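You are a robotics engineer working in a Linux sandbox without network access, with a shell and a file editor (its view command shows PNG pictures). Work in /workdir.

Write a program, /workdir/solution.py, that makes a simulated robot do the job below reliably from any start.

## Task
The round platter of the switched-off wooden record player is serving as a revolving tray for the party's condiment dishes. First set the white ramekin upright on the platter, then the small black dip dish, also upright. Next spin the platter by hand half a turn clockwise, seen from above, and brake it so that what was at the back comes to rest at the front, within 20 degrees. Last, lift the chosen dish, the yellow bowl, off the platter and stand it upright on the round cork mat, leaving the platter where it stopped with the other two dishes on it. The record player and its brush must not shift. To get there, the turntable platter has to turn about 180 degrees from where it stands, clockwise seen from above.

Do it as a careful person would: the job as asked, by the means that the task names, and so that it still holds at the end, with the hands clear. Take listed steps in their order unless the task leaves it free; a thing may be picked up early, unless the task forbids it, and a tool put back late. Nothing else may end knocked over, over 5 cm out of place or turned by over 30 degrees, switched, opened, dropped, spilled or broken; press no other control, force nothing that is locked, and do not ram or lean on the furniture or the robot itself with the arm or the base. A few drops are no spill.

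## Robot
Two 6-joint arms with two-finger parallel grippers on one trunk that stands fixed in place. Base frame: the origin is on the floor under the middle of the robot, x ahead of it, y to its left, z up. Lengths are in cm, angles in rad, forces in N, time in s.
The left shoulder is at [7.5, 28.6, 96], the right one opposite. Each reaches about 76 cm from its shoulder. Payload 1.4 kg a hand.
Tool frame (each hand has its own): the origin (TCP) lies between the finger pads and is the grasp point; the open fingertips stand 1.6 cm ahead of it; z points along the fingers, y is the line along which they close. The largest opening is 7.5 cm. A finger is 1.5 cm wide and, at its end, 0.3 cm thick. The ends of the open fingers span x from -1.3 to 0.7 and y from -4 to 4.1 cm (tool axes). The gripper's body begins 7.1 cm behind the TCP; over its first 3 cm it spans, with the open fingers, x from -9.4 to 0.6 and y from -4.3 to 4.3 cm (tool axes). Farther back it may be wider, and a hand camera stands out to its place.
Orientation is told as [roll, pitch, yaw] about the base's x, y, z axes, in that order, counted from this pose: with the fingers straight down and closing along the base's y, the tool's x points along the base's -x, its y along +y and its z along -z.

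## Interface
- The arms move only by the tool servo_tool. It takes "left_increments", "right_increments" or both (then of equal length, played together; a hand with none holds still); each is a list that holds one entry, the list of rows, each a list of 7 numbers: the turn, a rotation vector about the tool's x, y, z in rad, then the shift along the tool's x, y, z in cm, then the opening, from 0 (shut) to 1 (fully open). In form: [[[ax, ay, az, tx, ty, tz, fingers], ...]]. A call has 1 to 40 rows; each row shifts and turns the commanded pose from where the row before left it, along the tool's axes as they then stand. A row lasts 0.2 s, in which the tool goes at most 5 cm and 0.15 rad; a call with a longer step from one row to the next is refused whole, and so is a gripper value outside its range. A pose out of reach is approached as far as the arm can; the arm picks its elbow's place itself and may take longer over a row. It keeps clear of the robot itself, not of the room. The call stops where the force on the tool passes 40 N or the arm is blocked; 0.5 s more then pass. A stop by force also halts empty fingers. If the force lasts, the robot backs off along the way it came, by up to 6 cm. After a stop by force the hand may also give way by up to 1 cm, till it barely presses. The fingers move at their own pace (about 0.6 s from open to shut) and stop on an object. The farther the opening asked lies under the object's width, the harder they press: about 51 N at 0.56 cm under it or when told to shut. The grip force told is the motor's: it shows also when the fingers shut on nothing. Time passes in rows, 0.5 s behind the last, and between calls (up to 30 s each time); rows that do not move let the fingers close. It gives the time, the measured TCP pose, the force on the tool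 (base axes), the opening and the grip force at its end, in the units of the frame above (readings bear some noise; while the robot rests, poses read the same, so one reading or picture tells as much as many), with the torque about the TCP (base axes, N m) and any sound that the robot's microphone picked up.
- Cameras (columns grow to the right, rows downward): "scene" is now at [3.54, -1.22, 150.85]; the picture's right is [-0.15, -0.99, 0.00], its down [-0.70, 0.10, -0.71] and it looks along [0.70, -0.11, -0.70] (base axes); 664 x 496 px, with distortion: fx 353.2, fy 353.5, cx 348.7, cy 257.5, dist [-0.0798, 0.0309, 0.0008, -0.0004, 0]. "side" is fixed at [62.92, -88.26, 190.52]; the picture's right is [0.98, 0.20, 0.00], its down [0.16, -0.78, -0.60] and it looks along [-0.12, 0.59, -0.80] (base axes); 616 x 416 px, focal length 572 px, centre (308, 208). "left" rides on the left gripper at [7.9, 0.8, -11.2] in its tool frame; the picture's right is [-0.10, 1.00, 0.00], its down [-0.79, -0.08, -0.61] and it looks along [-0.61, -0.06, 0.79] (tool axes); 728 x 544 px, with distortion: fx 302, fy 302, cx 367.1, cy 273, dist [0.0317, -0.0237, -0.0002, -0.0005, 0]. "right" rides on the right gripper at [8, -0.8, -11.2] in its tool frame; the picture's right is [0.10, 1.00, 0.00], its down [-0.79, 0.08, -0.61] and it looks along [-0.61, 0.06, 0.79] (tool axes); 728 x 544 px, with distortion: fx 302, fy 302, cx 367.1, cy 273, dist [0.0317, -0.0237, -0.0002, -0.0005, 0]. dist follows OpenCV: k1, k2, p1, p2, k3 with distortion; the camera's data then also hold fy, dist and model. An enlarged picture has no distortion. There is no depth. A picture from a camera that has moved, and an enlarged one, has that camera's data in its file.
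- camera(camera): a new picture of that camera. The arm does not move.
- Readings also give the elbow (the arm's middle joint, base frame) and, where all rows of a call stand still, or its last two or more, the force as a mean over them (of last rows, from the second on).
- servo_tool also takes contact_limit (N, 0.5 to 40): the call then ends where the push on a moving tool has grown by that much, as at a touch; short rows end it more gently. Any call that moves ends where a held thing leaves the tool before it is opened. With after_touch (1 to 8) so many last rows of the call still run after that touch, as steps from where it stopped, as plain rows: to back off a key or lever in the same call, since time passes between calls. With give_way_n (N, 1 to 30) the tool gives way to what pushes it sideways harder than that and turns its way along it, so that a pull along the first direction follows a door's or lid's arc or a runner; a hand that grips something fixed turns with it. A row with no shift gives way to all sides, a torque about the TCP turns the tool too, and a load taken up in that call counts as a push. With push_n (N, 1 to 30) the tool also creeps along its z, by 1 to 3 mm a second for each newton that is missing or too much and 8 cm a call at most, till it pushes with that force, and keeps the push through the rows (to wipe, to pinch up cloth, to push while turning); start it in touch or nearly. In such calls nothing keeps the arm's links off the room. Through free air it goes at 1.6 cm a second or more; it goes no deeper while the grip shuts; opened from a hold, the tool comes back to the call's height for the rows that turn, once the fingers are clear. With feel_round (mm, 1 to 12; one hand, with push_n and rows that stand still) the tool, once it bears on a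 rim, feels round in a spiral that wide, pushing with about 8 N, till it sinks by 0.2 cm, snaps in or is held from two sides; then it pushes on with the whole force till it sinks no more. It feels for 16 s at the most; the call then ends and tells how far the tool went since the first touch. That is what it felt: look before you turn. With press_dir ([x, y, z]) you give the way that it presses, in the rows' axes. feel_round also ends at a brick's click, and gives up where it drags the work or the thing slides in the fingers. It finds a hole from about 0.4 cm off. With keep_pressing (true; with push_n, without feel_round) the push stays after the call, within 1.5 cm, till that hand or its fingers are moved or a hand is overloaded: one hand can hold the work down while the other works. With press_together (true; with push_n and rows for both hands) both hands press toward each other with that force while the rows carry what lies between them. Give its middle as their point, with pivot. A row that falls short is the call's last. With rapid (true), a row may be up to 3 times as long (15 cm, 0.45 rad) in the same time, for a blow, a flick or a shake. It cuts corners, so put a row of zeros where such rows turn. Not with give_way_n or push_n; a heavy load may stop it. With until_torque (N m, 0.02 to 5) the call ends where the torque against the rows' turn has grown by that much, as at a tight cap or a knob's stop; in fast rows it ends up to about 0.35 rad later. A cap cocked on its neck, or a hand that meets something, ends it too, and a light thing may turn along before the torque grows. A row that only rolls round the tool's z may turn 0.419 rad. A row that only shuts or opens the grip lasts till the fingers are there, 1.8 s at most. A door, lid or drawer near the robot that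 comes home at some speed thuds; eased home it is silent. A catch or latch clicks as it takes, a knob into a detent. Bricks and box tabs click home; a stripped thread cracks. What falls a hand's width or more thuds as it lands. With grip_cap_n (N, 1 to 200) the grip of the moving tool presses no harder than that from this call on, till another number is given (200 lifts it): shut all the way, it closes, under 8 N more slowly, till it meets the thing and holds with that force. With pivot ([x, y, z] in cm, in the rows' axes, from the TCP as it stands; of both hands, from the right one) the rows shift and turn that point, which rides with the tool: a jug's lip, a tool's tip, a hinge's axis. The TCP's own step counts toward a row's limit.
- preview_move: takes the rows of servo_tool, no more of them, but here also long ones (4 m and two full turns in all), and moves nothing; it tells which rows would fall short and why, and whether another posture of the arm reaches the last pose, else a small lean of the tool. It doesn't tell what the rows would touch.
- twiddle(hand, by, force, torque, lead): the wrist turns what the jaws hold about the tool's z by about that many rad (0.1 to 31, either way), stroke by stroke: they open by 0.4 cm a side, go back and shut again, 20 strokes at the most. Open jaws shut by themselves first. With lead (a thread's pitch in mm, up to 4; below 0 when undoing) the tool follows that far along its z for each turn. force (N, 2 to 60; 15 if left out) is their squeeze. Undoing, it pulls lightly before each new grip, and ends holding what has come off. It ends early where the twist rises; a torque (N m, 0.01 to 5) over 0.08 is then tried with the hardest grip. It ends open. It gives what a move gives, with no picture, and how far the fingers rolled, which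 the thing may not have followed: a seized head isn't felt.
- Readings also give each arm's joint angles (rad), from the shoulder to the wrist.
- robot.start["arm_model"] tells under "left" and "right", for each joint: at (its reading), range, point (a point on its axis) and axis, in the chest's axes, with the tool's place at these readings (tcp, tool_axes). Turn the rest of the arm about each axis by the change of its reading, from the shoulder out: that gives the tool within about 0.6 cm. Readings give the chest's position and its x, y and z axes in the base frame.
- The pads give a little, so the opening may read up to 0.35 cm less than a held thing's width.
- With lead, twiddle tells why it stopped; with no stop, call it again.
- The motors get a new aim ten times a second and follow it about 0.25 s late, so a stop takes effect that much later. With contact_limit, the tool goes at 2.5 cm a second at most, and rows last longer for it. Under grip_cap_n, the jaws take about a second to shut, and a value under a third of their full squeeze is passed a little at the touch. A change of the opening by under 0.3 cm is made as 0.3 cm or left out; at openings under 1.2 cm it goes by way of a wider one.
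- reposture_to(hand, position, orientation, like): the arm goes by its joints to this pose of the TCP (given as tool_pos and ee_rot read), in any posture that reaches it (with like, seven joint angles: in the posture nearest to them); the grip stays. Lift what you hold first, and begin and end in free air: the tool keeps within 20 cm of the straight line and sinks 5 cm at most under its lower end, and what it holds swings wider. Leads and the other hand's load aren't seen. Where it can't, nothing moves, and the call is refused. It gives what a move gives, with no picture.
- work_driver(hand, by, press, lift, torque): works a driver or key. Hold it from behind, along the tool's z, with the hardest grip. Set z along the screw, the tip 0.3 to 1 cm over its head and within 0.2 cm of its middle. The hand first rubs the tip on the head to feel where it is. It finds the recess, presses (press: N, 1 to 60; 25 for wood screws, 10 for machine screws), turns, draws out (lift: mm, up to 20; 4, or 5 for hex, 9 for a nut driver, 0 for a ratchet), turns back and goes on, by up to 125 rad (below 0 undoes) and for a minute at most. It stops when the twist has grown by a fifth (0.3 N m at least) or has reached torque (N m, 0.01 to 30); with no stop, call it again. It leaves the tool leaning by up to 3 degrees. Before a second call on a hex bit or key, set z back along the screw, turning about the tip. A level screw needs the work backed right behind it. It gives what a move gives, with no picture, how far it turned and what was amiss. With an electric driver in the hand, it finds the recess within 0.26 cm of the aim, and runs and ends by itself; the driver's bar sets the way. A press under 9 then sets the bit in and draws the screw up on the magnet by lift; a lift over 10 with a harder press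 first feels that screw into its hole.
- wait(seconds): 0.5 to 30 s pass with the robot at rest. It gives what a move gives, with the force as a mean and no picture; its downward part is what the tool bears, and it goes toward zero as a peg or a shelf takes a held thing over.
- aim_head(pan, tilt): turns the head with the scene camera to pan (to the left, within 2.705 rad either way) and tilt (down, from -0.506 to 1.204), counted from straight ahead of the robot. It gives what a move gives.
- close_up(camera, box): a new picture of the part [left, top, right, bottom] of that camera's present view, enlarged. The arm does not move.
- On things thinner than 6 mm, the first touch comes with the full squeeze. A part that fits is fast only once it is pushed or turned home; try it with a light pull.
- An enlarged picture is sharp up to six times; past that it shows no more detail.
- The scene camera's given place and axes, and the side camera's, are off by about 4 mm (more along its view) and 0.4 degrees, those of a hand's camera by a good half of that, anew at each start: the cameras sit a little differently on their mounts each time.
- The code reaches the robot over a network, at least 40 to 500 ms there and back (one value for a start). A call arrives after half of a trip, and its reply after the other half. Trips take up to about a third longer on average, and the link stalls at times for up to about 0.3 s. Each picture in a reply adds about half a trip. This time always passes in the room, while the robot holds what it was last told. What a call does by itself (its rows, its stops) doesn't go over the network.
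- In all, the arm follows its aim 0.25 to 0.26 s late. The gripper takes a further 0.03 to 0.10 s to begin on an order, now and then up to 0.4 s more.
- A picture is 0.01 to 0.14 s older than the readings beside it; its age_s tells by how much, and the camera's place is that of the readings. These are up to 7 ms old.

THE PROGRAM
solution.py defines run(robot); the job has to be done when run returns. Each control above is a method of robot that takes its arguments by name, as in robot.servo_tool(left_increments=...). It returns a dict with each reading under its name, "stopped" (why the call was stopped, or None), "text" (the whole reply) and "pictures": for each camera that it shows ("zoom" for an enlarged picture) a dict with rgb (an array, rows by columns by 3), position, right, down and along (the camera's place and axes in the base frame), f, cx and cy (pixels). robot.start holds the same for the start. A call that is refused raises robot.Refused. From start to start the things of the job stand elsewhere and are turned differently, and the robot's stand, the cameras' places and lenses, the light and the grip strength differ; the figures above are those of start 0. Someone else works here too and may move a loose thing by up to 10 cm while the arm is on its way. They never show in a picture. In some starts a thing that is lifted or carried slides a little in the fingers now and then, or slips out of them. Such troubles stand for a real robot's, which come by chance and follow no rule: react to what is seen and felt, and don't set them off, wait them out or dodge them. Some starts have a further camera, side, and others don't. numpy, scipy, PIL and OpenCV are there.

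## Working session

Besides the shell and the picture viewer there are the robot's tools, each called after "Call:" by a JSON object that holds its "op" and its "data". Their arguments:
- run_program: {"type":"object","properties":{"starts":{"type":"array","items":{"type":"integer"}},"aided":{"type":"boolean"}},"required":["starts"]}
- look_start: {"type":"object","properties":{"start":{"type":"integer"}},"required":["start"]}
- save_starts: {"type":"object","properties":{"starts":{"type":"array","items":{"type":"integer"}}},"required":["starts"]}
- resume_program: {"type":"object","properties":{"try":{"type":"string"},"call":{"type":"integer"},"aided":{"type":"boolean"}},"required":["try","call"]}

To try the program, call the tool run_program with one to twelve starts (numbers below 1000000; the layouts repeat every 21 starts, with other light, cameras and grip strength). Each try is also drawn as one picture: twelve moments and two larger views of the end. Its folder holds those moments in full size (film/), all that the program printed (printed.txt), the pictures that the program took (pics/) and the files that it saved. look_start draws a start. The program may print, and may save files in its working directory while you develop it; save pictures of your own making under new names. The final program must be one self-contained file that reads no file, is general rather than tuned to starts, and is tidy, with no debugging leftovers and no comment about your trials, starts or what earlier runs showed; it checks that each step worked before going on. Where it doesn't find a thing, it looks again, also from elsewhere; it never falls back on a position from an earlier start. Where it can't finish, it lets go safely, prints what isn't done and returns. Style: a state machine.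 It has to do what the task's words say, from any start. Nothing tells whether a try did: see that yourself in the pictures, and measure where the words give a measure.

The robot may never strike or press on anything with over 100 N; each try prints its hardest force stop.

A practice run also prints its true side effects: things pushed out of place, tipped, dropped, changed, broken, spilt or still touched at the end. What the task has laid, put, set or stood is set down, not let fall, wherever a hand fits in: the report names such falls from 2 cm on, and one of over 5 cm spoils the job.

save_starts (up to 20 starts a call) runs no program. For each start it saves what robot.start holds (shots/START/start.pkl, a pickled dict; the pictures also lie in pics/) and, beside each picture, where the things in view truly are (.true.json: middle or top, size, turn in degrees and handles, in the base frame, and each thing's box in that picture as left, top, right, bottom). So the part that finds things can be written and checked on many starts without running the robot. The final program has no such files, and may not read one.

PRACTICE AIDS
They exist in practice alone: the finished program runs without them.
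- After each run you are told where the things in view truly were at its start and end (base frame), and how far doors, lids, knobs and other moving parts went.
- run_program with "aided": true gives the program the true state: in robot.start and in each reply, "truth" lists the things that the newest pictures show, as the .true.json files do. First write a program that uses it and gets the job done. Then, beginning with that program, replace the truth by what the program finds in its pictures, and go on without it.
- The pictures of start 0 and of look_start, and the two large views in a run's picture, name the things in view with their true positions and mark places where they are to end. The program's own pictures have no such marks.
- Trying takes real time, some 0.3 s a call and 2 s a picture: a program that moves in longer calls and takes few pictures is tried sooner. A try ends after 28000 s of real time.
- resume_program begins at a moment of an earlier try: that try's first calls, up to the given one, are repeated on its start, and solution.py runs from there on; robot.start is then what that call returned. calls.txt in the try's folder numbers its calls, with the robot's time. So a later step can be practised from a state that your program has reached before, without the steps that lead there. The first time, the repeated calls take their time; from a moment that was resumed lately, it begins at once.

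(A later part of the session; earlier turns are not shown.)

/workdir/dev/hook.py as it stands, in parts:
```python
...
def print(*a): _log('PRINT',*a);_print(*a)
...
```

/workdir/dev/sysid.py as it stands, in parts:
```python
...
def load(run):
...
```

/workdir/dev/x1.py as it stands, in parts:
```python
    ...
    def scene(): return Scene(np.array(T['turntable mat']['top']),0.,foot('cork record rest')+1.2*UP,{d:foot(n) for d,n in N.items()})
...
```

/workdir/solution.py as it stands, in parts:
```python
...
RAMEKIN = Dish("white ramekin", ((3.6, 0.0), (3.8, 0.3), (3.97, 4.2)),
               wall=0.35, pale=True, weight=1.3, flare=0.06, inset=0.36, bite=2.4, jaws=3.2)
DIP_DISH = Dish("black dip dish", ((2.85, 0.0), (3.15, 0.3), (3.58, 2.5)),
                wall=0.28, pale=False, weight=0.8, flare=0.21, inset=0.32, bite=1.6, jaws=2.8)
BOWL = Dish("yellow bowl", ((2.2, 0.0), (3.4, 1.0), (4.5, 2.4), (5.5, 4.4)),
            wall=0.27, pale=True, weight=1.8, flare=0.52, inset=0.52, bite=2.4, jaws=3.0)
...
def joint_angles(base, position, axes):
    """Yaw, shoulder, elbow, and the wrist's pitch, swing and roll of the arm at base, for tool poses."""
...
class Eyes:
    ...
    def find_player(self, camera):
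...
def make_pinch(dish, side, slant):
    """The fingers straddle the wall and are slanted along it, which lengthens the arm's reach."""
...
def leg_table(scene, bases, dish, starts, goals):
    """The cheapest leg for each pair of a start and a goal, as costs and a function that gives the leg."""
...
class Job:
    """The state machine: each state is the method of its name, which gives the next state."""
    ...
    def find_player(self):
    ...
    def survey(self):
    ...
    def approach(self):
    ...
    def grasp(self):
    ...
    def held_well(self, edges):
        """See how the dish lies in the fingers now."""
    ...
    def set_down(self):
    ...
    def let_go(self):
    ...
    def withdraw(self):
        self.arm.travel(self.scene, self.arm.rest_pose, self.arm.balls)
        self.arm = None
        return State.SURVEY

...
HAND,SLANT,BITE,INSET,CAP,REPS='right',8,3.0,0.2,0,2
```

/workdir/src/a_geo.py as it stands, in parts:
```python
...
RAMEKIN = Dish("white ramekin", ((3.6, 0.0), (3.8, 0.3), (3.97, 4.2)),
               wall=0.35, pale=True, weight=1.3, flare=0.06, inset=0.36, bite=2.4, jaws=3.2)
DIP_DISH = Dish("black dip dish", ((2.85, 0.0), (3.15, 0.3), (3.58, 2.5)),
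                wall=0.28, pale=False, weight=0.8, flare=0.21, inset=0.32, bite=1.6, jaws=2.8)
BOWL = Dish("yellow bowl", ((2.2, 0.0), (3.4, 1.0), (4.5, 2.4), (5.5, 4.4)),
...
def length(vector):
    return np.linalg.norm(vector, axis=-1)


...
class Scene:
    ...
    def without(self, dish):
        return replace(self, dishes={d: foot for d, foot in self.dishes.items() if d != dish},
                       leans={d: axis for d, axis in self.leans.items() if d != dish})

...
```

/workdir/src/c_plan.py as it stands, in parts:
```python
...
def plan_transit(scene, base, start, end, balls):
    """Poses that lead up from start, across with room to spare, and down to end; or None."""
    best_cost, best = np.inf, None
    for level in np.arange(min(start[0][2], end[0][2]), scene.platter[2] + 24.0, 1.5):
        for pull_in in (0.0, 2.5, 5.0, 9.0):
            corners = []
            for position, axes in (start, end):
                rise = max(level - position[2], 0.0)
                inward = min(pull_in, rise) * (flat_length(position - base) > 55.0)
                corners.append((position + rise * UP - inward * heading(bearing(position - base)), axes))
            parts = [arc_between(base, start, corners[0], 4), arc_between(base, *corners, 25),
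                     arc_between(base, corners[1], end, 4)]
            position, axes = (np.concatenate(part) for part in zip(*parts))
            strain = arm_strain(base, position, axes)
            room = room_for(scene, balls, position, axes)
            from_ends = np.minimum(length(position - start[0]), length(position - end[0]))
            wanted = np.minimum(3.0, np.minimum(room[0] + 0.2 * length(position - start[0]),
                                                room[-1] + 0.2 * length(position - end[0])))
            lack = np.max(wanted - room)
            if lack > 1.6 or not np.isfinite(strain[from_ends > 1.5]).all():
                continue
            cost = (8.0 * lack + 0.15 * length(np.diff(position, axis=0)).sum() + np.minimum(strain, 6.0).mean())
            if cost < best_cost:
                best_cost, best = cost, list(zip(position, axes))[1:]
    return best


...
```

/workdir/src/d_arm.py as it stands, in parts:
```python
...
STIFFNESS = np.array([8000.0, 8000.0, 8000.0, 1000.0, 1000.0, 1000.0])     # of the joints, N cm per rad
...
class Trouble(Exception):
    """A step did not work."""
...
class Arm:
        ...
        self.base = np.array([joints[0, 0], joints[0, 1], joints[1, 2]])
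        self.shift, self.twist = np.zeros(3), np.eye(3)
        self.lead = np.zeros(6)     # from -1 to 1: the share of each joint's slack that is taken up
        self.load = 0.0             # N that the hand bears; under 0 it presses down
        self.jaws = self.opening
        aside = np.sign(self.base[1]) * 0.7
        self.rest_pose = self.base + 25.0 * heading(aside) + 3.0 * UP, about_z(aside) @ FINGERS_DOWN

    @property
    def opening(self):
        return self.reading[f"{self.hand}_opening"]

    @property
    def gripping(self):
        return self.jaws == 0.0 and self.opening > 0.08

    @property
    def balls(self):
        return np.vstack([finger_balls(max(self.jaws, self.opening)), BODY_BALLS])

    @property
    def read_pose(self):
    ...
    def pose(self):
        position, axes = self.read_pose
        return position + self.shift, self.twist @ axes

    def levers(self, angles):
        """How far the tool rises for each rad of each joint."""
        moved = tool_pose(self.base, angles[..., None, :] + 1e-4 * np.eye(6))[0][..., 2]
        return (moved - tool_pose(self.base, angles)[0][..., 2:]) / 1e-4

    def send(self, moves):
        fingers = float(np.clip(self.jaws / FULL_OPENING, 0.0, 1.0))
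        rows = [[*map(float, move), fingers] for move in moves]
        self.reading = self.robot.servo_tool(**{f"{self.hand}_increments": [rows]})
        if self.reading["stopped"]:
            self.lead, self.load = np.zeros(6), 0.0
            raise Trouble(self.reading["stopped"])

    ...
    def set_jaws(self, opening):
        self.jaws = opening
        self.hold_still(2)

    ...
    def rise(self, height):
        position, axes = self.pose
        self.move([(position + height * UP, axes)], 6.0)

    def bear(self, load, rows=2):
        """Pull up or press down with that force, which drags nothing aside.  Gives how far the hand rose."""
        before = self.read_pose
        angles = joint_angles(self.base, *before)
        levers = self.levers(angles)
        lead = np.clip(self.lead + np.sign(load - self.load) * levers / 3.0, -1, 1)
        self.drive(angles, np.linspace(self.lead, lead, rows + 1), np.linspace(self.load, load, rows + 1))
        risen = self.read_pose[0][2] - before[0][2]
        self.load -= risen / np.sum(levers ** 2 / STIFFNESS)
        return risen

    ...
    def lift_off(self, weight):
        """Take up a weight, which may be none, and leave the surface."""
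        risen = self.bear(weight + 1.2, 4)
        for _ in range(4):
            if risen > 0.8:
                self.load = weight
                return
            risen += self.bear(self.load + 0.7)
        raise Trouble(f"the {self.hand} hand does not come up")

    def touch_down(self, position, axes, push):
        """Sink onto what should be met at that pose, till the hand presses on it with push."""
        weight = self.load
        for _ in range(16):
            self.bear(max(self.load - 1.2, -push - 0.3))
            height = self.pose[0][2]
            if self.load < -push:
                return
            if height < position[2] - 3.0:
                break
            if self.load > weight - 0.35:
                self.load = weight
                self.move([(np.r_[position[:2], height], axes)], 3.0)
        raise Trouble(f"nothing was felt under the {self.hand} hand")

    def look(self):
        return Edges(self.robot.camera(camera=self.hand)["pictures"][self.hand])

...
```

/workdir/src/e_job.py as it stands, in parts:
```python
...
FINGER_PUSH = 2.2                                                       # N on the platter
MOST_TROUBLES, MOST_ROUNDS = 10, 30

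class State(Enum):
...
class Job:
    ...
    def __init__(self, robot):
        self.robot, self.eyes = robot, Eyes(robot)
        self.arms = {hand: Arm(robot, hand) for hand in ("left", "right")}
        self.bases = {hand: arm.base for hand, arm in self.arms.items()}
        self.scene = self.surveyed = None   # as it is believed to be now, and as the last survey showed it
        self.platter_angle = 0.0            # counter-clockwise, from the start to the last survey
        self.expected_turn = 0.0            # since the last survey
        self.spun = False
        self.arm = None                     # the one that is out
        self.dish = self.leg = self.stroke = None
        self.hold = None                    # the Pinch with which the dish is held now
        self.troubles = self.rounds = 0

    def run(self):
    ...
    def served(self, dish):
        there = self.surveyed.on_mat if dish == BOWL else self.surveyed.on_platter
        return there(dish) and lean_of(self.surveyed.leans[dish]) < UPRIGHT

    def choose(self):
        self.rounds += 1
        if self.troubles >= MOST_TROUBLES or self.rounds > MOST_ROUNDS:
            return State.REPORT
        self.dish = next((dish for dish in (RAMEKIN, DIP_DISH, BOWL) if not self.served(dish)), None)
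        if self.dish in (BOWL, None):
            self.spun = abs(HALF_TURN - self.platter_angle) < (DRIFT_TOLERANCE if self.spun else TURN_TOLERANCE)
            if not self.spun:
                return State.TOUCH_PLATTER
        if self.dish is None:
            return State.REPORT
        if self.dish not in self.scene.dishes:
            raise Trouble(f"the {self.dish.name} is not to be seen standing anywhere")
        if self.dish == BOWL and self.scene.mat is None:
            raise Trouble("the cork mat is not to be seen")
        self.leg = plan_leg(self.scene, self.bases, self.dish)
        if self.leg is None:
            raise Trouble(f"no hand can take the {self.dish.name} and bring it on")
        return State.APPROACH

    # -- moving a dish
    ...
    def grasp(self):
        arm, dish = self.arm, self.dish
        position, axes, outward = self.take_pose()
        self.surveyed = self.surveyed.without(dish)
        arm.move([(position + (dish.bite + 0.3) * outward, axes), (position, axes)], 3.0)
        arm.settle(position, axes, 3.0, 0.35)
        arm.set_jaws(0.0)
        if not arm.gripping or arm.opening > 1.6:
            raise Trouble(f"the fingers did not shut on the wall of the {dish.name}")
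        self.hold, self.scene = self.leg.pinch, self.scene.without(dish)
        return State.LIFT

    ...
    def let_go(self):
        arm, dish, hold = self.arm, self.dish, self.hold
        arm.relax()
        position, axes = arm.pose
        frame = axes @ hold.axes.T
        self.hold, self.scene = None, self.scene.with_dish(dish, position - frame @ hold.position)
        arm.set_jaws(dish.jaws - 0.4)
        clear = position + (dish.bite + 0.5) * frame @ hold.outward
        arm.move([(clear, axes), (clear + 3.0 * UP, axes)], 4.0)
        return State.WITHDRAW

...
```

```bash
cd /workdir && cat runs/014_start9/solution.py | tail -30
```

```text
import pickle,time
ROWS=[[0.0015095277485632035, 0.005779826174924272, -0.0005657029116870805, 0.2576198989338157, -0.056332217512939604, 0.06658368364127643, 0.0], [0.0015374053441999068, 0.005826328637274044, -0.0006417190492594671, 0.07813207824735682, -0.04637600099618733, -0.44165826938097485, 0.0], [6.935279096598526e-05, 8.207764575385687e-05, -0.000223004519030374, -0.3522155735961829, 0.022445737125485768, -1.0189043771007265, 0.0], [9.76639799601946e-05, 0.00012473507778468728, -0.00030497331020341764, -0.5293011123960093, 0.03148792454970852, -1.528084721321714, 0.0], [0.0001118825466754211, 0.00017612725885229102, -0.0003163288326716291, -0.7079423990561188, 0.035956967613437446, -2.036760763788099, 0.0], [0.00011338729641834932, 0.000174615685687791, -0.00032437371058290207, -0.7085993429979144, 0.03567570540518484, -2.0365596497718808, 0.0], [-0.0006962757838975632, -0.0029545056516166583, -5.7606452878681364e-05, -0.8405676010373202, 0.06549189595111453, -2.081518447368051, 0.0], [-0.0013847216230710058, -0.005606338166227793, 0.0001709188474802406, -0.9512627538762103, 0.0899589015325208, -2.124895248982577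, 0.0], [-0.004515671008585122, -0.0016234951208340361, -0.004678908291802514, -0.7794181811213821, 0.23078998372306725, -2.094496379991157, 0.0], [-0.006482486489179655, 0.0009513481007845215, -0.011349453412099458, -0.31581169693019, 0.43427104789039694, -1.5619629427671422, 0.0], [-0.03040901249866352, 0.0015059165689560736, -0.03475707403434005, 0.8226408682068728, 2.014713289308929, -0.21747725905916965, 0.0], [-0.030707146272384557, 0.0010138515381824121, -0.03338825584348153, 0.7073951496727231, 2.0434596414965736, -0.3235129164174562, 0.0], [-0.030925326200324548, 0.0010382133380071473, -0.03348939594574615, 0.7068565144672855, 2.0444461295411167, -0.3192409880902023, 0.0], [-0.031111487974694534, 0.001052086688712599, -0.03357146594921758, 0.6945393092674474, 2.050859745735557, -0.30549146829261387, 0.0], [-0.031317122982698155, 0.0010704153357802308, -0.033664336195382075, 0.687794278844136, 2.054550181203303, -0.296450866129422, 0.0], [-0.03152834024234281, 0.0010891724906163913, -0.03375982611414591, 0.681891655537524, 2.057843436907873, -0.2882595523702092, 0.0], [-0.03172061013649936, 0.001101375518135532, -0.03384397586519432, 0.6688465394487675, 2.0641985197825945, -0.27423417086509094, 0.0], [-0.031953964666726106, 0.0011238753047389106, -0.0339511536446077, 0.6680277027201897, 2.0650386387934208, -0.27069356988895926, 0.0], [-0.03215243742950515, 0.0011355517053843651, -0.03403788641153219, 0.6550022050504217, 2.0710693824959834, -0.2569587401919841, 0.0], [-0.03237481914960654, 0.0011525047196051593, -0.034137792630603445, 0.6485279308489209, 2.0741513125635493, -0.24900561604591848, 0.0], [-0.03259526683559154, 0.0011676717594181053, -0.03423598833538014, 0.6403900297042397, 2.077933149489087, -0.2397980236183689, 0.0], [-0.032809293725476876, 0.0011798811453263898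, -0.034330143366427264, 0.6292123712112422, 2.0827572791664903, -0.22813228486764806, 0.0], [-0.0330494931232443, 0.0011976377231838259, -0.03443848128949274, 0.6249346174139606, 2.0847890712470147, -0.22273190190976347, 0.0], [-0.03325794571682988, 0.0012058976021491552, -0.034528491229712764, 0.609992703976249, 2.090872618087476, -0.20807985827865408, 0.0], [-0.03351553492874568, 0.0012253391194300823, -0.03464557620376655, 0.6085607477000421, 2.091635583755389, -0.20573414278767505, 0.0], [-0.03372882842677429, 0.0012323289515304052, -0.034737346863581216, 0.592925327917406, 2.0976528495704043, -0.19080806133715855, 0.0], [-0.022644041334924696, 0.013306939020380989, -0.025155779226815764, 1.2551919615074263, 1.3796408913841194, 0.7607544306135937, 0.0], [0.001897675229471784, 0.012477808577406544, 0.0003392341145098538, 1.908128285570665, -0.3454239458493028, 2.0314174262401785, 0.0], [1.0033232659235233e-05, 6.597164498429496e-05, 1.7935709422289123e-06, 1.0823023407924872, -0.19725801034323842, 1.2012039263207699, 0.0], [7.609563615856671e-06, 5.0035262452456616e-05, 1.3603082264808207e-06, 0.7218122026532969, -0.13154752723738983, 0.8008030873524199, 0.0], [4.06453266575628e-06, 2.672557441458871e-05, 7.265880479132273e-07, 0.3609805152272001, -0.0657850386756206, 0.4003999948700322, 0.0]]
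def run(robot):
    P=[]
    def show(r):
        c=robot.camera(camera='left');P.append(c['pictures']['left']['rgb'])
        t=[x for x in (c['truth'] if isinstance(c['truth'],list) else c['truth'].values()) if x.get('name')=='ramekin']
        print(r['time_s'],r['left_tool_pos'],r['left_opening'],r['left_finger_force'],r.get('stopped'),[(x['centre'],x.get('tilt')) for x in t])
    show(robot.servo_tool(left_increments=[[[0.0]*7]]))
    for a,b in ((0,4),(4,5),(5,6),(6,7),(7,10)):
        show(robot.servo_tool(left_increments=[ROWS[a:b]]))
    pickle.dump(P,open('out.pkl','wb'))
```

```bash
cd /workdir && (head -2 runs/014_start9/solution.py; cat <<'E'
def run(robot):
    P=[]
    def show():
        c=robot.camera(camera='left');P.append(c['pictures']['left']['rgb'])
        t=[x for x in c['truth'] if x.get('name')=='ramekin']
        print(c.get('time_s'),c.get('left_tool_pos'),c.get('left_opening'),c.get('left_finger_force'),[(x['centre'],x.get('tilt')) for x in t])
    robot.servo_tool(left_increments=[ROWS[0:4]]);show()
    r=robot.servo_tool(left_increments=[ROWS[4:5]]);print(r['time_s'],r['left_opening'],r['left_finger_force'])
    for k in range(14): show()
    pickle.dump(P,open('out.pkl','wb'))
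E
) > solution.py
```

```text
(no output)
```

Call:
{"op": "resume_program", "data": {"try": "013_start9", "call": 22, "aided": true}}

```text
start 9: the program crashed; ended at 42 s after 0 calls; force stops 0; side effects: ramekin is still touched; picture: runs/017_start9/film.png
truly, at the start (base frame, cm): ramekin middle [50.7, -13.2, 76.1], turned -175.0 degrees; turntable mat top [63.0, 19.5, 81.8], turned 90.0 degrees; dip dish middle [49.7, -26.1, 75.2], turned 115.0 degrees; turntable platter middle [63.0, 19.5, 81.0], turned to -0.0 degrees (shut 0.0, open 360.0); olive bowl middle [70.5, 17.0, 84.0], turned 90.0 degrees; cork record rest middle [71.6, -23.4, 74.6], turned -32.0 degrees; record brush middle [57.4, 43.8, 76.1], turned 20.0 degrees; record player middle [63.0, 15.0, 78.4], turned -90.0 degrees; record speed dial middle [50.5, -1.5, 80.9], turned to 0.0 degrees (shut 0.0, open 120.0); cue lever middle [67.3, -4.5, 83.9], turned to 59.9 degrees (shut 0.0, open 60.0); tone arm middle [69.3, -0.5, 84.5], turned to 0.0 degrees (shut 0.0, open 28.0)
truly, at the end (base frame, cm): ramekin middle [50.6, -13.5, 78.6], turned 179.0 degrees; turntable mat top [63.0, 19.5, 81.8], turned 90.0 degrees; dip dish middle [49.7, -26.1, 75.2], turned 115.0 degrees; turntable platter middle [63.0, 19.5, 81.0], turned to -0.0 degrees (shut 0.0, open 360.0); olive bowl middle [70.5, 17.0, 84.0], turned 90.0 degrees; cork record rest middle [71.6, -23.4, 74.6], turned -32.0 degrees; record brush middle [57.4, 43.8, 76.1], turned 20.0 degrees; record player middle [63.0, 15.0, 78.4], turned -90.0 degrees; record speed dial middle [50.5, -1.5, 80.9], turned to 0.0 degrees (shut 0.0, open 120.0); cue lever middle [67.3, -4.5, 83.9], turned to 59.9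 degrees (shut 0.0, open 60.0); tone arm middle [69.3, -0.5, 84.5], turned to 0.0 degrees (shut 0.0, open 28.0); sideboard top drawer middle [61.0, -37.0, 63.1], slid to 0.0 (shut 0.0, open 28.8); arm lift middle [74.5, -0.5, 83.0], slid to 0.8 (shut 0.0, open 0.8); record player cord middle [84.6, -4.0, 75.2]; sideboard third drawer middle [61.0, -37.0, 49.5], slid to 0.0 (shut 0.0, open 28.8); record player plug middle [88.8, -10.0, 82.5], turned -90.0 degrees
truly, parts that move: turntable platter turns from 0 (shut) to 360 (open) degrees: -0 at the start, -0 to -0 on the way, -0 at the end; record speed dial turns from 0 (shut) to 120 (open) degrees: 0 at the start, 0 to 0 on the way, 0 at the end; cue lever turns from 0 (shut) to 60 (open) degrees: 59.9 at the start, 59.9 to 59.9 on the way, 59.9 at the end; tone arm turns from 0 (shut) to 28 (open) degrees: 0 at the start, 0 to 0 on the way, 0 at the end; sideboard top drawer slides from 0 (shut) to 288 (open) mm: 0 at the start, 0 to 0 on the way, 0 at the end; arm lift slides from 0 (shut) to 8 (open) mm: 8 at the start, 8 to 8 on the way, 8 at the end; sideboard third drawer slides from 0 (shut) to 288 (open) mm: 0 at the start, 0 to 0 on the way, 0 at the end
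Traceback (most recent call last):
  File "solution.py", line 9, in run
    robot.servo_tool(left_increments=[ROWS[0:4]]);show()
                                      ^^^^
NameError: name 'ROWS' is not defined
```

```bash
cd /workdir && (echo import pickle,time; grep '^ROWS=' runs/014_start9/solution.py; tail -n 10 solution.py) > /tmp/x5.py && cp /tmp/x5.py solution.py && cut -c1-150 solution.py
```

```text
import pickle,time
ROWS=[[0.0015095277485632035, 0.005779826174924272, -0.0005657029116870805, 0.2576198989338157, -0.056332217512939604, 0.06658368364127643, 0.0], [0.0
def run(robot):
    P=[]
    def show():
        c=robot.camera(camera='left');P.append(c['pictures']['left']['rgb'])
        t=[x for x in c['truth'] if x.get('name')=='ramekin']
        print(c.get('time_s'),c.get('left_tool_pos'),c.get('left_opening'),c.get('left_finger_force'),[(x['centre'],x.get('tilt')) for x in t])
    robot.servo_tool(left_increments=[ROWS[0:4]]);show()
    r=robot.servo_tool(left_increments=[ROWS[4:5]]);print(r['time_s'],r['left_opening'],r['left_finger_force'])
    for k in range(14): show()
    pickle.dump(P,open('out.pkl','wb'))
```

Call:
{"op": "resume_program", "data": {"try": "013_start9", "call": 22, "aided": true}}

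```text
start 9: the program ran to its end; ended at 46 s after 17 calls; force stops 0; side effects: ramekin is still touched; picture: runs/018_start9/film.png
truly, at the start (base frame, cm): ramekin middle [50.7, -13.2, 76.1], turned -175.0 degrees; turntable mat top [63.0, 19.5, 81.8], turned 90.0 degrees; dip dish middle [49.7, -26.1, 75.2], turned 115.0 degrees; turntable platter middle [63.0, 19.5, 81.0], turned to -0.0 degrees (shut 0.0, open 360.0); olive bowl middle [70.5, 17.0, 84.0], turned 90.0 degrees; cork record rest middle [71.6, -23.4, 74.6], turned -32.0 degrees; record brush middle [57.4, 43.8, 76.1], turned 20.0 degrees; record player middle [63.0, 15.0, 78.4], turned -90.0 degrees; record speed dial middle [50.5, -1.5, 80.9], turned to 0.0 degrees (shut 0.0, open 120.0); cue lever middle [67.3, -4.5, 83.9], turned to 59.9 degrees (shut 0.0, open 60.0); tone arm middle [69.3, -0.5, 84.5], turned to 0.0 degrees (shut 0.0, open 28.0)
truly, at the end (base frame, cm): ramekin middle [49.6, -12.4, 82.6], turned -179.0 degrees; turntable mat top [63.0, 19.5, 81.8], turned 90.0 degrees; dip dish middle [49.7, -26.1, 75.2], turned 115.0 degrees; turntable platter middle [63.0, 19.5, 81.0], turned to -0.0 degrees (shut 0.0, open 360.0); olive bowl middle [70.5, 17.0, 84.0], turned 90.0 degrees; cork record rest middle [71.6, -23.4, 74.6], turned -32.0 degrees; record brush middle [57.4, 43.8, 76.1], turned 20.0 degrees; record player middle [63.0, 15.0, 78.4], turned -90.0 degrees; record speed dial middle [50.5, -1.5, 80.9], turned to 0.0 degrees (shut 0.0, open 120.0); cue lever middle [67.3, -4.5, 83.9], turned to 59.9 degrees (shut 0.0, open 60.0); tone arm middle [69.3, -0.5, 84.5], turned to 0.0 degrees (shut 0.0, open 28.0); arm lift middle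 [74.5, -0.5, 83.0], slid to 0.8 (shut 0.0, open 0.8); sideboard top drawer middle [61.0, -37.0, 63.1], slid to 0.0 (shut 0.0, open 28.8); record player cord middle [84.6, -4.0, 75.2]; record player plug middle [88.8, -10.0, 82.5], turned -90.0 degrees; sideboard third drawer middle [61.0, -37.0, 49.5], slid to 0.0 (shut 0.0, open 28.8)
truly, parts that move: turntable platter turns from 0 (shut) to 360 (open) degrees: -0 at the start, -0 to -0 on the way, -0 at the end; record speed dial turns from 0 (shut) to 120 (open) degrees: 0 at the start, 0 to 0 on the way, 0 at the end; cue lever turns from 0 (shut) to 60 (open) degrees: 59.9 at the start, 59.9 to 59.9 on the way, 59.9 at the end; tone arm turns from 0 (shut) to 28 (open) degrees: 0 at the start, 0 to 0 on the way, 0 at the end; sideboard top drawer slides from 0 (shut) to 288 (open) mm: 0 at the start, 0 to 0 on the way, 0 at the end; arm lift slides from 0 (shut) to 8 (open) mm: 8 at the start, 8 to 8 on the way, 8 at the end; sideboard third drawer slides from 0 (shut) to 288 (open) mm: 0 at the start, 0 to 0 on the way, 0 at the end
None None None None [([50.0, -13.0, 82.0], 1)]
44.3 1.17 0.1
None None None None [([49.7, -12.4, 82.8], 4)]
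None None None None [([49.6, -12.4, 82.7], 2)]
None None None None [([49.6, -12.4, 82.6], 2)]
None None None None [([49.6, -12.4, 82.6], 2)]
None None None None [([49.6, -12.4, 82.6], 2)]
None None None None [([49.6, -12.4, 82.6], 2)]
None None None None [([49.6, -12.4, 82.6], 2)]
None None None None [([49.6, -12.4, 82.6], 2)]
None None None None [([49.6, -12.4, 82.6], 2)]
None None None None [([49.6, -12.4, 82.6], 2)]
None None None None [([49.6, -12.4, 82.6], 2)]
None None None None [([49.6, -12.4, 82.6], 2)]
None None None None [([49.6, -12.4, 82.6], 2)]
None None None None [([49.6, -12.4, 82.6], 2)]
```

```bash
cd /workdir && python3 -c "
import pickle,cv2,numpy as np
P=pickle.load(open('runs/018_start9/out.pkl','rb'));Q=pickle.load(open('runs/014_start9/out.pkl','rb'))
ims=[p[100:480,150:650,::-1] for p in [P[0],P[1],P[2],P[8],Q[2],Q[3]]]
cv2.imwrite('/tmp/s.png',np.vstack([np.hstack(ims[:3]),np.hstack(ims[3:])]))"
```

```text
(no output)
```

View /tmp/s.png

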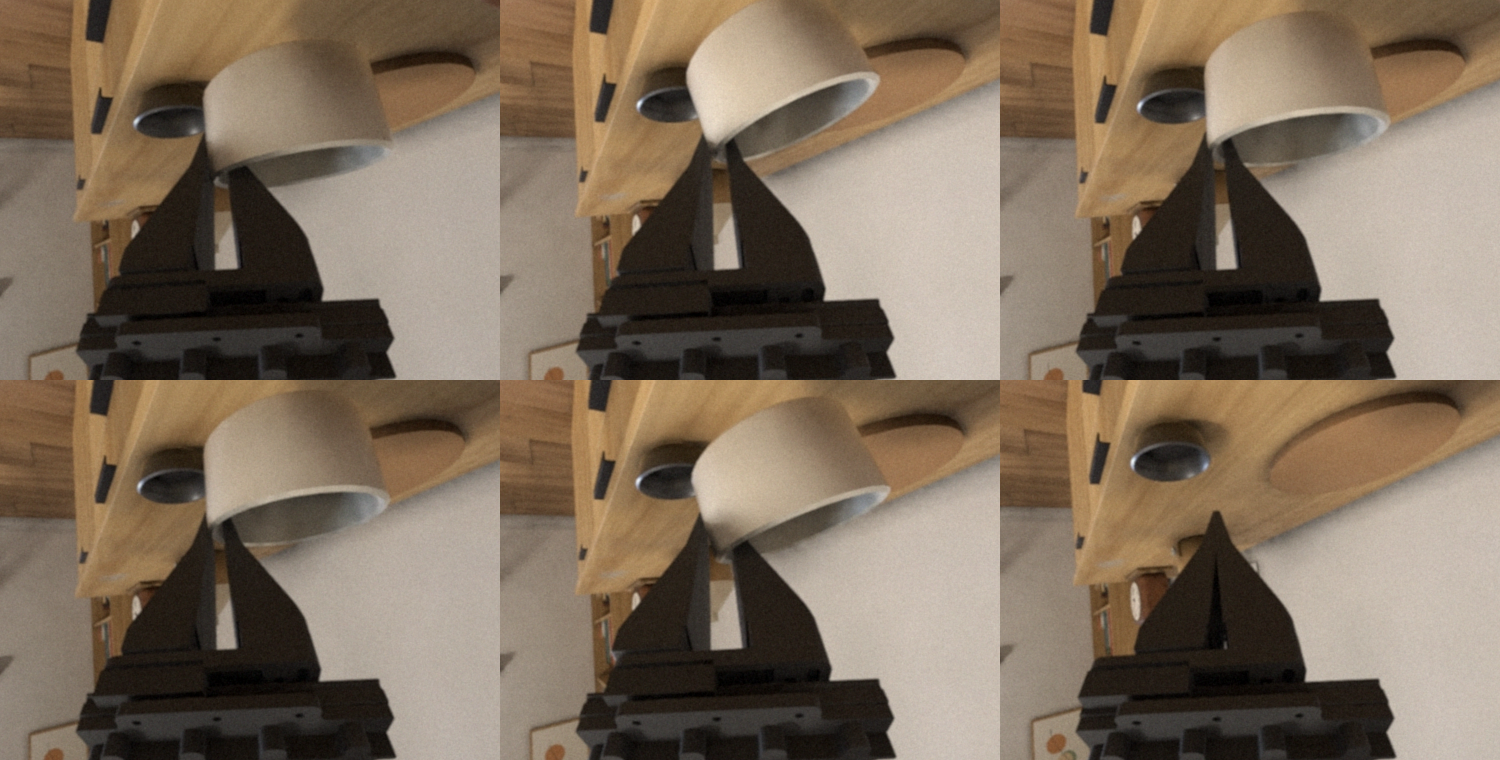

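```bash
cd /workdir && python3 - <<'E'
import re
s=open('src/d_arm.py').read()
s=s.replace('''    def send(self, moves):''','''    @property
    def give(self):
        """How far the tool sinks for each N that it bears."""
        return np.sum(self.levers(joint_angles(self.base, *self.read_pose)) ** 2 / STIFFNESS)

    def send(self, moves):''')
s=s.replace("self.load -= risen / np.sum(levers ** 2 / STIFFNESS)","self.load -= risen / self.give")
s=s.replace('''        risen = self.bear(weight + 1.2, 4)
        for _ in range(4):
            if risen > 0.8:
                self.load = weight
                return
            risen += self.bear(self.load + 0.7)
''','''        risen = self.bear(weight + 0.9 / self.give, 4)
        for _ in range(6):
            if risen > 0.8:
                self.load = weight
                return
            risen += self.bear(self.load + 0.55 / self.give)
''')
s=s.replace('''        weight = self.load
        for _ in range(16):
            self.bear(max(self.load - 1.2, -push - 0.3))
''','''        weight, push = self.load, max(push, 0.35 / self.give)
        for _ in range(16):
            self.bear(max(self.load - 0.9 / self.give, -push - 0.2 / self.give))
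''')
s=s.replace("if self.load > weight - 0.35:","if self.load > weight - 0.25 / self.give:")
open('src/d_arm.py','w').write(s)
E
cat > dev/x4.py <<'E'


def run(robot):
    global all_pinches,RAMEKIN,DIP_DISH,BOWL,DISHES
    np.set_printoptions(precision=1,suppress=True,linewidth=200,sign=' ')
    if 'arm_model' not in robot.start:
        robot.start['arm_model']={h:{'point':[[6,y,-4],[8,y,0]]} for h,y in (('left',30),('right',-30))}
    robot.start.setdefault('pictures',{})
    if NAME=='ramekin': dish=RAMEKIN=replace(RAMEKIN,bite=BITE,inset=INSET)
    if NAME=='dip dish': dish=DIP_DISH=replace(DIP_DISH,bite=BITE,inset=INSET)
    DISHES=(BOWL,RAMEKIN,DIP_DISH)
    all_pinches=lambda d:[make_pinch(d,s,np.radians(SLANT)) for s in (-1,1)]
    job=Job(robot);job.find_player();P=[]
    for rep in range(REPS):
        job.survey()
        if dish not in job.scene.dishes: break
        foot=job.scene.dishes[dish][None]
        job.dish=dish;job.leg=leg_table(job.scene,{HAND:job.bases[HAND]},dish,foot,foot)[1](0,0)
        job.something_moved=lambda:False
        job.approach();job.grasp();arm=job.arm
        if CAP: arm.reading=robot.servo_tool(**{HAND+'_increments':[[[0.0]*7]]},grip_cap_n=CAP)
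        def show():
            c=robot.camera(camera=HAND);P.append(c['pictures'][HAND]['rgb']);r=arm.reading
            print(r['time_s'],'z %.1f'%arm.pose[0][2],arm.opening,r[HAND+'_finger_force'],[(x['centre'],x['tilt'],round(arm.pose[0][2]-x['centre'][2],1)) for x in c['truth'] if x['name']==NAME])
        try:
            show();arm.lift_off(dish.weight);show()
            for k in range(3): arm.rise(4.0);show()
            job.held_well(arm.look())
            job.set_down();show();job.let_go()
        except Trouble as t:
            print(t);show();arm.rise(4);show()
        job.withdraw()
    import pickle;pickle.dump(P,open('out.pkl','wb'))
E
cat > x.sh <<'E'
cd /workdir; (cat src/*.py dev/x4.py; echo "NAME,HAND,SLANT,BITE,INSET,CAP,REPS=$1") > solution.py
E
sh x.sh "'ramekin','left',40,3.1,0.36,0,3"
```

```text
(no output)
```

Call:
{"op": "resume_program", "data": {"try": "013_start9", "call": 2, "aided": true}}

```text
start 9: the program ran to its end; ended at 143 s after 81 calls; force stops 0; side effects: ramekin was let fall 5 cm into its place; picture: runs/019_start9/film.png
truly, at the start (base frame, cm): ramekin middle [50.7, -13.2, 76.1], turned -175.0 degrees; turntable mat top [63.0, 19.5, 81.8], turned 90.0 degrees; dip dish middle [49.7, -26.1, 75.2], turned 115.0 degrees; turntable platter middle [63.0, 19.5, 81.0], turned to -0.0 degrees (shut 0.0, open 360.0); olive bowl middle [70.5, 17.0, 84.0], turned 90.0 degrees; cork record rest middle [71.6, -23.4, 74.6], turned -32.0 degrees; record brush middle [57.4, 43.8, 76.1], turned 20.0 degrees; record player middle [63.0, 15.0, 78.4], turned -90.0 degrees; record speed dial middle [50.5, -1.5, 80.9], turned to 0.0 degrees (shut 0.0, open 120.0); cue lever middle [67.3, -4.5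, 83.9], turned to 59.9 degrees (shut 0.0, open 60.0); tone arm middle [69.3, -0.5, 84.5], turned to 0.0 degrees (shut 0.0, open 28.0)
truly, at the end (base frame, cm): ramekin middle [48.7, -17.1, 76.1], turned 161.0 degrees; turntable mat top [63.0, 19.5, 81.8], turned 90.0 degrees; dip dish middle [49.7, -26.1, 75.2], turned 115.0 degrees; turntable platter middle [63.0, 19.5, 81.0], turned to -0.0 degrees (shut 0.0, open 360.0); olive bowl middle [70.5, 17.0, 84.0], turned 90.0 degrees; cork record rest middle [71.6, -23.4, 74.6], turned -32.0 degrees; record brush middle [57.4, 43.8, 76.1], turned 20.0 degrees; record player middle [63.0, 15.0, 78.4], turned -90.0 degrees
truly, parts that move: turntable platter turns from 0 (shut) to 360 (open) degrees: -0 at the start, -0 to -0 on the way, -0 at the end; record speed dial turns from 0 (shut) to 120 (open) degrees: 0 at the start, 0 to 0 on the way, 0 at the end; cue lever turns from 0 (shut) to 60 (open) degrees: 59.9 at the start, 59.9 to 59.9 on the way, 59.9 at the end; tone arm turns from 0 (shut) to 28 (open) degrees: 0 at the start, 0 to 0 on the way, 0 at the end; arm lift slides from 0 (shut) to 8 (open) mm: 8 at the start, 8 to 8 on the way, 8 at the end; sideboard top drawer slides from 0 (shut) to 288 (open) mm: 0 at the start, 0 to 0 on the way, 0 at the end; sideboard third drawer slides from 0 (shut) to 288 (open) mm: 0 at the start, 0 to 0 on the way, 0 at the end
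29.9 z 76.2 0.95 53.3 [([50.9, -13.5, 76.3], 2, np.float64(-0.1))]
32.4 z 77.5 0.95 52.8 [([51.5, -14.1, 77.4], 4, np.float64(0.1))]
34.7 z 81.2 0.95 53.4 [([51.4, -14.0, 81.1], 4, np.float64(0.1))]
37.0 z 85.3 0.82 53.2 [([51.8, -14.3, 84.9], 6, np.float64(0.4))]
39.4 z 89.5 0.82 53.1 [([52.1, -14.5, 89.0], 6, np.float64(0.5))]
48.7 z 77.2 0.65 53.0 [([51.1, -13.4, 76.5], 6, np.float64(0.7))]
77.5 z 76.3 0.96 53.6 [([51.2, -14.0, 76.2], 1, np.float64(0.1))]
80.2 z 77.9 0.96 52.9 [([51.9, -14.9, 77.8], 3, np.float64(0.1))]
82.7 z 81.3 0.95 53.0 [([51.8, -14.7, 81.0], 3, np.float64(0.3))]
85.0 z 86.0 0.95 52.7 [([52.0, -15.0, 85.6], 3, np.float64(0.4))]
87.4 z 89.7 0.95 52.6 [([52.2, -15.2, 89.2], 3, np.float64(0.5))]
97.1 z 76.5 0.95 52.5 [([50.7, -13.4, 76.1], 0, np.float64(0.4))]
125.9 z 76.4 0.97 53.1 [([50.8, -13.8, 76.2], 2, np.float64(0.2))]
128.4 z 77.6 0.97 53.5 [([51.4, -14.5, 77.4], 4, np.float64(0.2))]
130.7 z 81.1 0.97 53.4 [([51.2, -14.3, 80.9], 4, np.float64(0.2))]
stopped in row 7 (left hand): the held thing left the tool; the commanded pose is now the measured one
133.1 z 86.1 0.0 35.6 [([48.7, -17.1, 76.1], 0, np.float64(10.0))]
135.4 z 90.0 0.0 36.3 [([48.7, -17.1, 76.1], 0, np.float64(13.9))]
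```

```bash
cd /workdir && python3 - <<'E'
def sub(f,*pairs):
    s=open('src/'+f).read()
    for a,b in zip(pairs[::2],pairs[1::2]):
        assert s.count(a)==1,(f,a,s.count(a))
        s=s.replace(a,b)
    open('src/'+f,'w').write(s)
open('dev/ed.py','w').write('''def sub(f,*pairs):
    s=open('/workdir/src/'+f).read()
    for a,b in zip(pairs[::2],pairs[1::2]):
        assert s.count(a)==1,(f,a,s.count(a))
        s=s.replace(a,b)
    open('/workdir/src/'+f,'w').write(s)
''')
sub('a_geo.py',"inset=0.36, bite=2.4, jaws=3.2","inset=0.45, bite=3.0, jaws=3.2","inset=0.32, bite=1.6","inset=0.33, bite=1.7")
sub('c_plan.py',"cost = (8.0 * lack + 0.15 * length(np.diff(position, axis=0)).sum() + np.minimum(strain, 6.0).mean())",
"way = length(np.diff(position, axis=0)).sum()\n            cost = 8.0 * lack + 0.15 * way + 0.4 * pull_in + np.minimum(strain, 6.0).mean()")
sub('e_job.py',
"MOST_TROUBLES, MOST_ROUNDS = 10, 30","MOST_TROUBLES, MOST_ROUNDS, MOST_LOOKS = 10, 30, 3",
"        self.troubles = self.rounds = 0\n","        self.set_by_hand = set()\n        self.troubles = self.rounds = self.vain_looks = 0\n",
"return there(dish) and lean_of","return dish in self.set_by_hand and there(dish) and lean_of",
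'''            raise Trouble(f"the {self.dish.name} is not to be seen standing anywhere")''','''            return self.look_again(f"The {self.dish.name} is not to be seen standing anywhere.")''',
'''            raise Trouble("the cork mat is not to be seen")''','''            return self.look_again("The cork mat is not to be seen.")''',
'''            raise Trouble(f"no hand can take the {self.dish.name} and bring it on")
        return State.APPROACH
''','''            return self.look_again(f"No hand can take the {self.dish.name} and bring it on.")
        self.vain_looks = 0
        return State.APPROACH

    def look_again(self, why):
        print(why)
        self.vain_looks += 1
        return State.SURVEY if self.vain_looks < MOST_LOOKS else State.REPORT
''',
"        self.surveyed = self.surveyed.without(dish)\n","        self.surveyed = self.surveyed.without(dish)\n        self.set_by_hand.discard(dish)\n",
"        arm.set_jaws(dish.jaws - 0.4)\n","        arm.set_jaws(dish.jaws - 0.4)\n        self.set_by_hand.add(dish)\n",
)
E
sh build.sh
```

```text
(no output)
```

Call:
{"op": "run_program", "data": {"starts": [9,4]}}

```text
start 9: the program ran to its end; ended at 224 s after 99 calls; force stops 0; side effects: none; picture: runs/020_start9/film.png
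truly, at the start (base frame, cm): ramekin middle [50.7, -13.2, 76.1], turned -175.0 degrees; turntable mat top [63.0, 19.5, 81.8], turned 90.0 degrees; dip dish middle [49.7, -26.1, 75.2], turned 115.0 degrees; turntable platter middle [63.0, 19.5, 81.0], turned to -0.0 degrees (shut 0.0, open 360.0); olive bowl middle [70.5, 17.0, 84.0], turned 90.0 degrees; cork record rest middle [71.6, -23.4, 74.6], turned -32.0 degrees; record brush middle [57.4, 43.8, 76.1], turned 20.0 degrees; record player middle [63.0, 15.0, 78.4], turned -90.0 degrees; record speed dial middle [50.5, -1.5, 80.9], turned to 0.0 degrees (shut 0.0, open 120.0); cue lever middle [67.3, -4.5, 83.9], turned to 59.9 degrees (shut 0.0, open 60.0); tone arm middle [69.3, -0.5, 84.5], turned to 0.0 degrees (shut 0.0, open 28.0)
truly, at the end (base frame, cm): ramekin middle [67.8, 13.4, 83.9], turned 42.0 degrees; turntable mat top [63.0, 19.5, 81.8], turned -92.0 degrees; dip dish middle [70.0, 24.5, 83.0], turned -47.0 degrees; turntable platter middle [63.0, 19.5, 81.0], turned to 181.9 degrees (shut 0.0, open 360.0); olive bowl middle [71.9, -23.4, 77.4], turned -130.0 degrees; cork record rest middle [71.6, -23.4, 74.6], turned -32.0 degrees; record brush middle [57.4, 43.8, 76.1], turned 20.0 degrees; record player middle [63.0, 15.0, 78.4], turned -90.0 degrees
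truly, parts that move: turntable platter turns from 0 (shut) to 360 (open) degrees: -0 at the start, -0 to 182.9 on the way, 181.9 at the end; record speed dial turns from 0 (shut) to 120 (open) degrees: 0 at the start, 0 to 0 on the way, 0 at the end; cue lever turns from 0 (shut) to 60 (open) degrees: 59.9 at the start, 59.6 to 59.9 on the way, 59.6 at the end; tone arm turns from 0 (shut) to 28 (open) degrees: 0 at the start, 0 to 0 on the way, 0 at the end; arm lift slides from 0 (shut) to 8 (open) mm: 8 at the start, 7.9 to 8 on the way, 7.9 at the end; sideboard top drawer slides from 0 (shut) to 288 (open) mm: 0 at the start, 0 to 0 on the way, 0 at the end; sideboard third drawer slides from 0 (shut) to 288 (open) mm: 0 at the start, 0 to 0 on the way, 0 at the end; record cupboard door turns from 0 (shut) to 100 (open) degrees: 0 at the start, 0 to 0 on the way, 0 at the end
Done; the platter has turned 181 degrees.

start 4: the program ran to its end; ended at 309 s after 128 calls; force stops 0; side effects: none; picture: runs/020_start4/film.png
truly, at the start (base frame, cm): ramekin middle [57.0, -17.0, 76.1], turned 90.0 degrees; turntable mat top [68.0, 14.5, 81.8], turned 90.0 degrees; dip dish middle [58.7, -34.4, 75.2], turned -146.0 degrees; turntable platter middle [68.0, 14.5, 81.0], turned to -0.0 degrees (shut 0.0, open 360.0); olive bowl middle [75.5, 12.0, 84.0], turned 90.0 degrees; cork record rest middle [76.7, -23.8, 74.6], turned 94.0 degrees; record brush middle [56.7, 36.8, 76.1], turned -171.0 degrees; record player middle [68.0, 10.0, 78.4], turned -90.0 degrees; record speed dial middle [55.5, -6.5, 80.9], turned to 0.0 degrees (shut 0.0, open 120.0)
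truly, at the end (base frame, cm): ramekin middle [77.7, 14.6, 83.9], turned -71.0 degrees; turntable mat top [68.0, 14.5, 81.8], turned -89.0 degrees; dip dish middle [72.1, 21.6, 83.0], turned 43.0 degrees; turntable platter middle [68.0, 14.5, 81.0], turned to 178.5 degrees (shut 0.0, open 360.0); olive bowl middle [76.8, -23.7, 77.4], turned -121.0 degrees; cork record rest middle [76.7, -23.8, 74.6], turned 94.0 degrees; record brush middle [56.7, 36.8, 76.1], turned -171.0 degrees; record player middle [68.0, 10.0, 78.4], turned -90.0 degrees
truly, parts that move: turntable platter turns from 0 (shut) to 360 (open) degrees: -0 at the start, -0 to 178.7 on the way, 178.5 at the end; record speed dial turns from 0 (shut) to 120 (open) degrees: 0 at the start, 0 to 0 on the way, 0 at the end; cue lever turns from 0 (shut) to 60 (open) degrees: 59.9 at the start, 59.3 to 59.9 on the way, 59.3 at the end; tone arm turns from 0 (shut) to 28 (open) degrees: 0 at the start, 0 to 0 on the way, 0 at the end; arm lift slides from 0 (shut) to 8 (open) mm: 8 at the start, 7.9 to 8 on the way, 7.9 at the end; sideboard top drawer slides from 0 (shut) to 288 (open) mm: 0 at the start, 0 to 0 on the way, 0 at the end; sideboard third drawer slides from 0 (shut) to 288 (open) mm: 0 at the start, 0 to 0 on the way, 0 at the end; record cupboard door turns from 0 (shut) to 100 (open) degrees: 0 at the start, 0 to 0 on the way, 0 at the end
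Done; the platter has turned 177 degrees.
```

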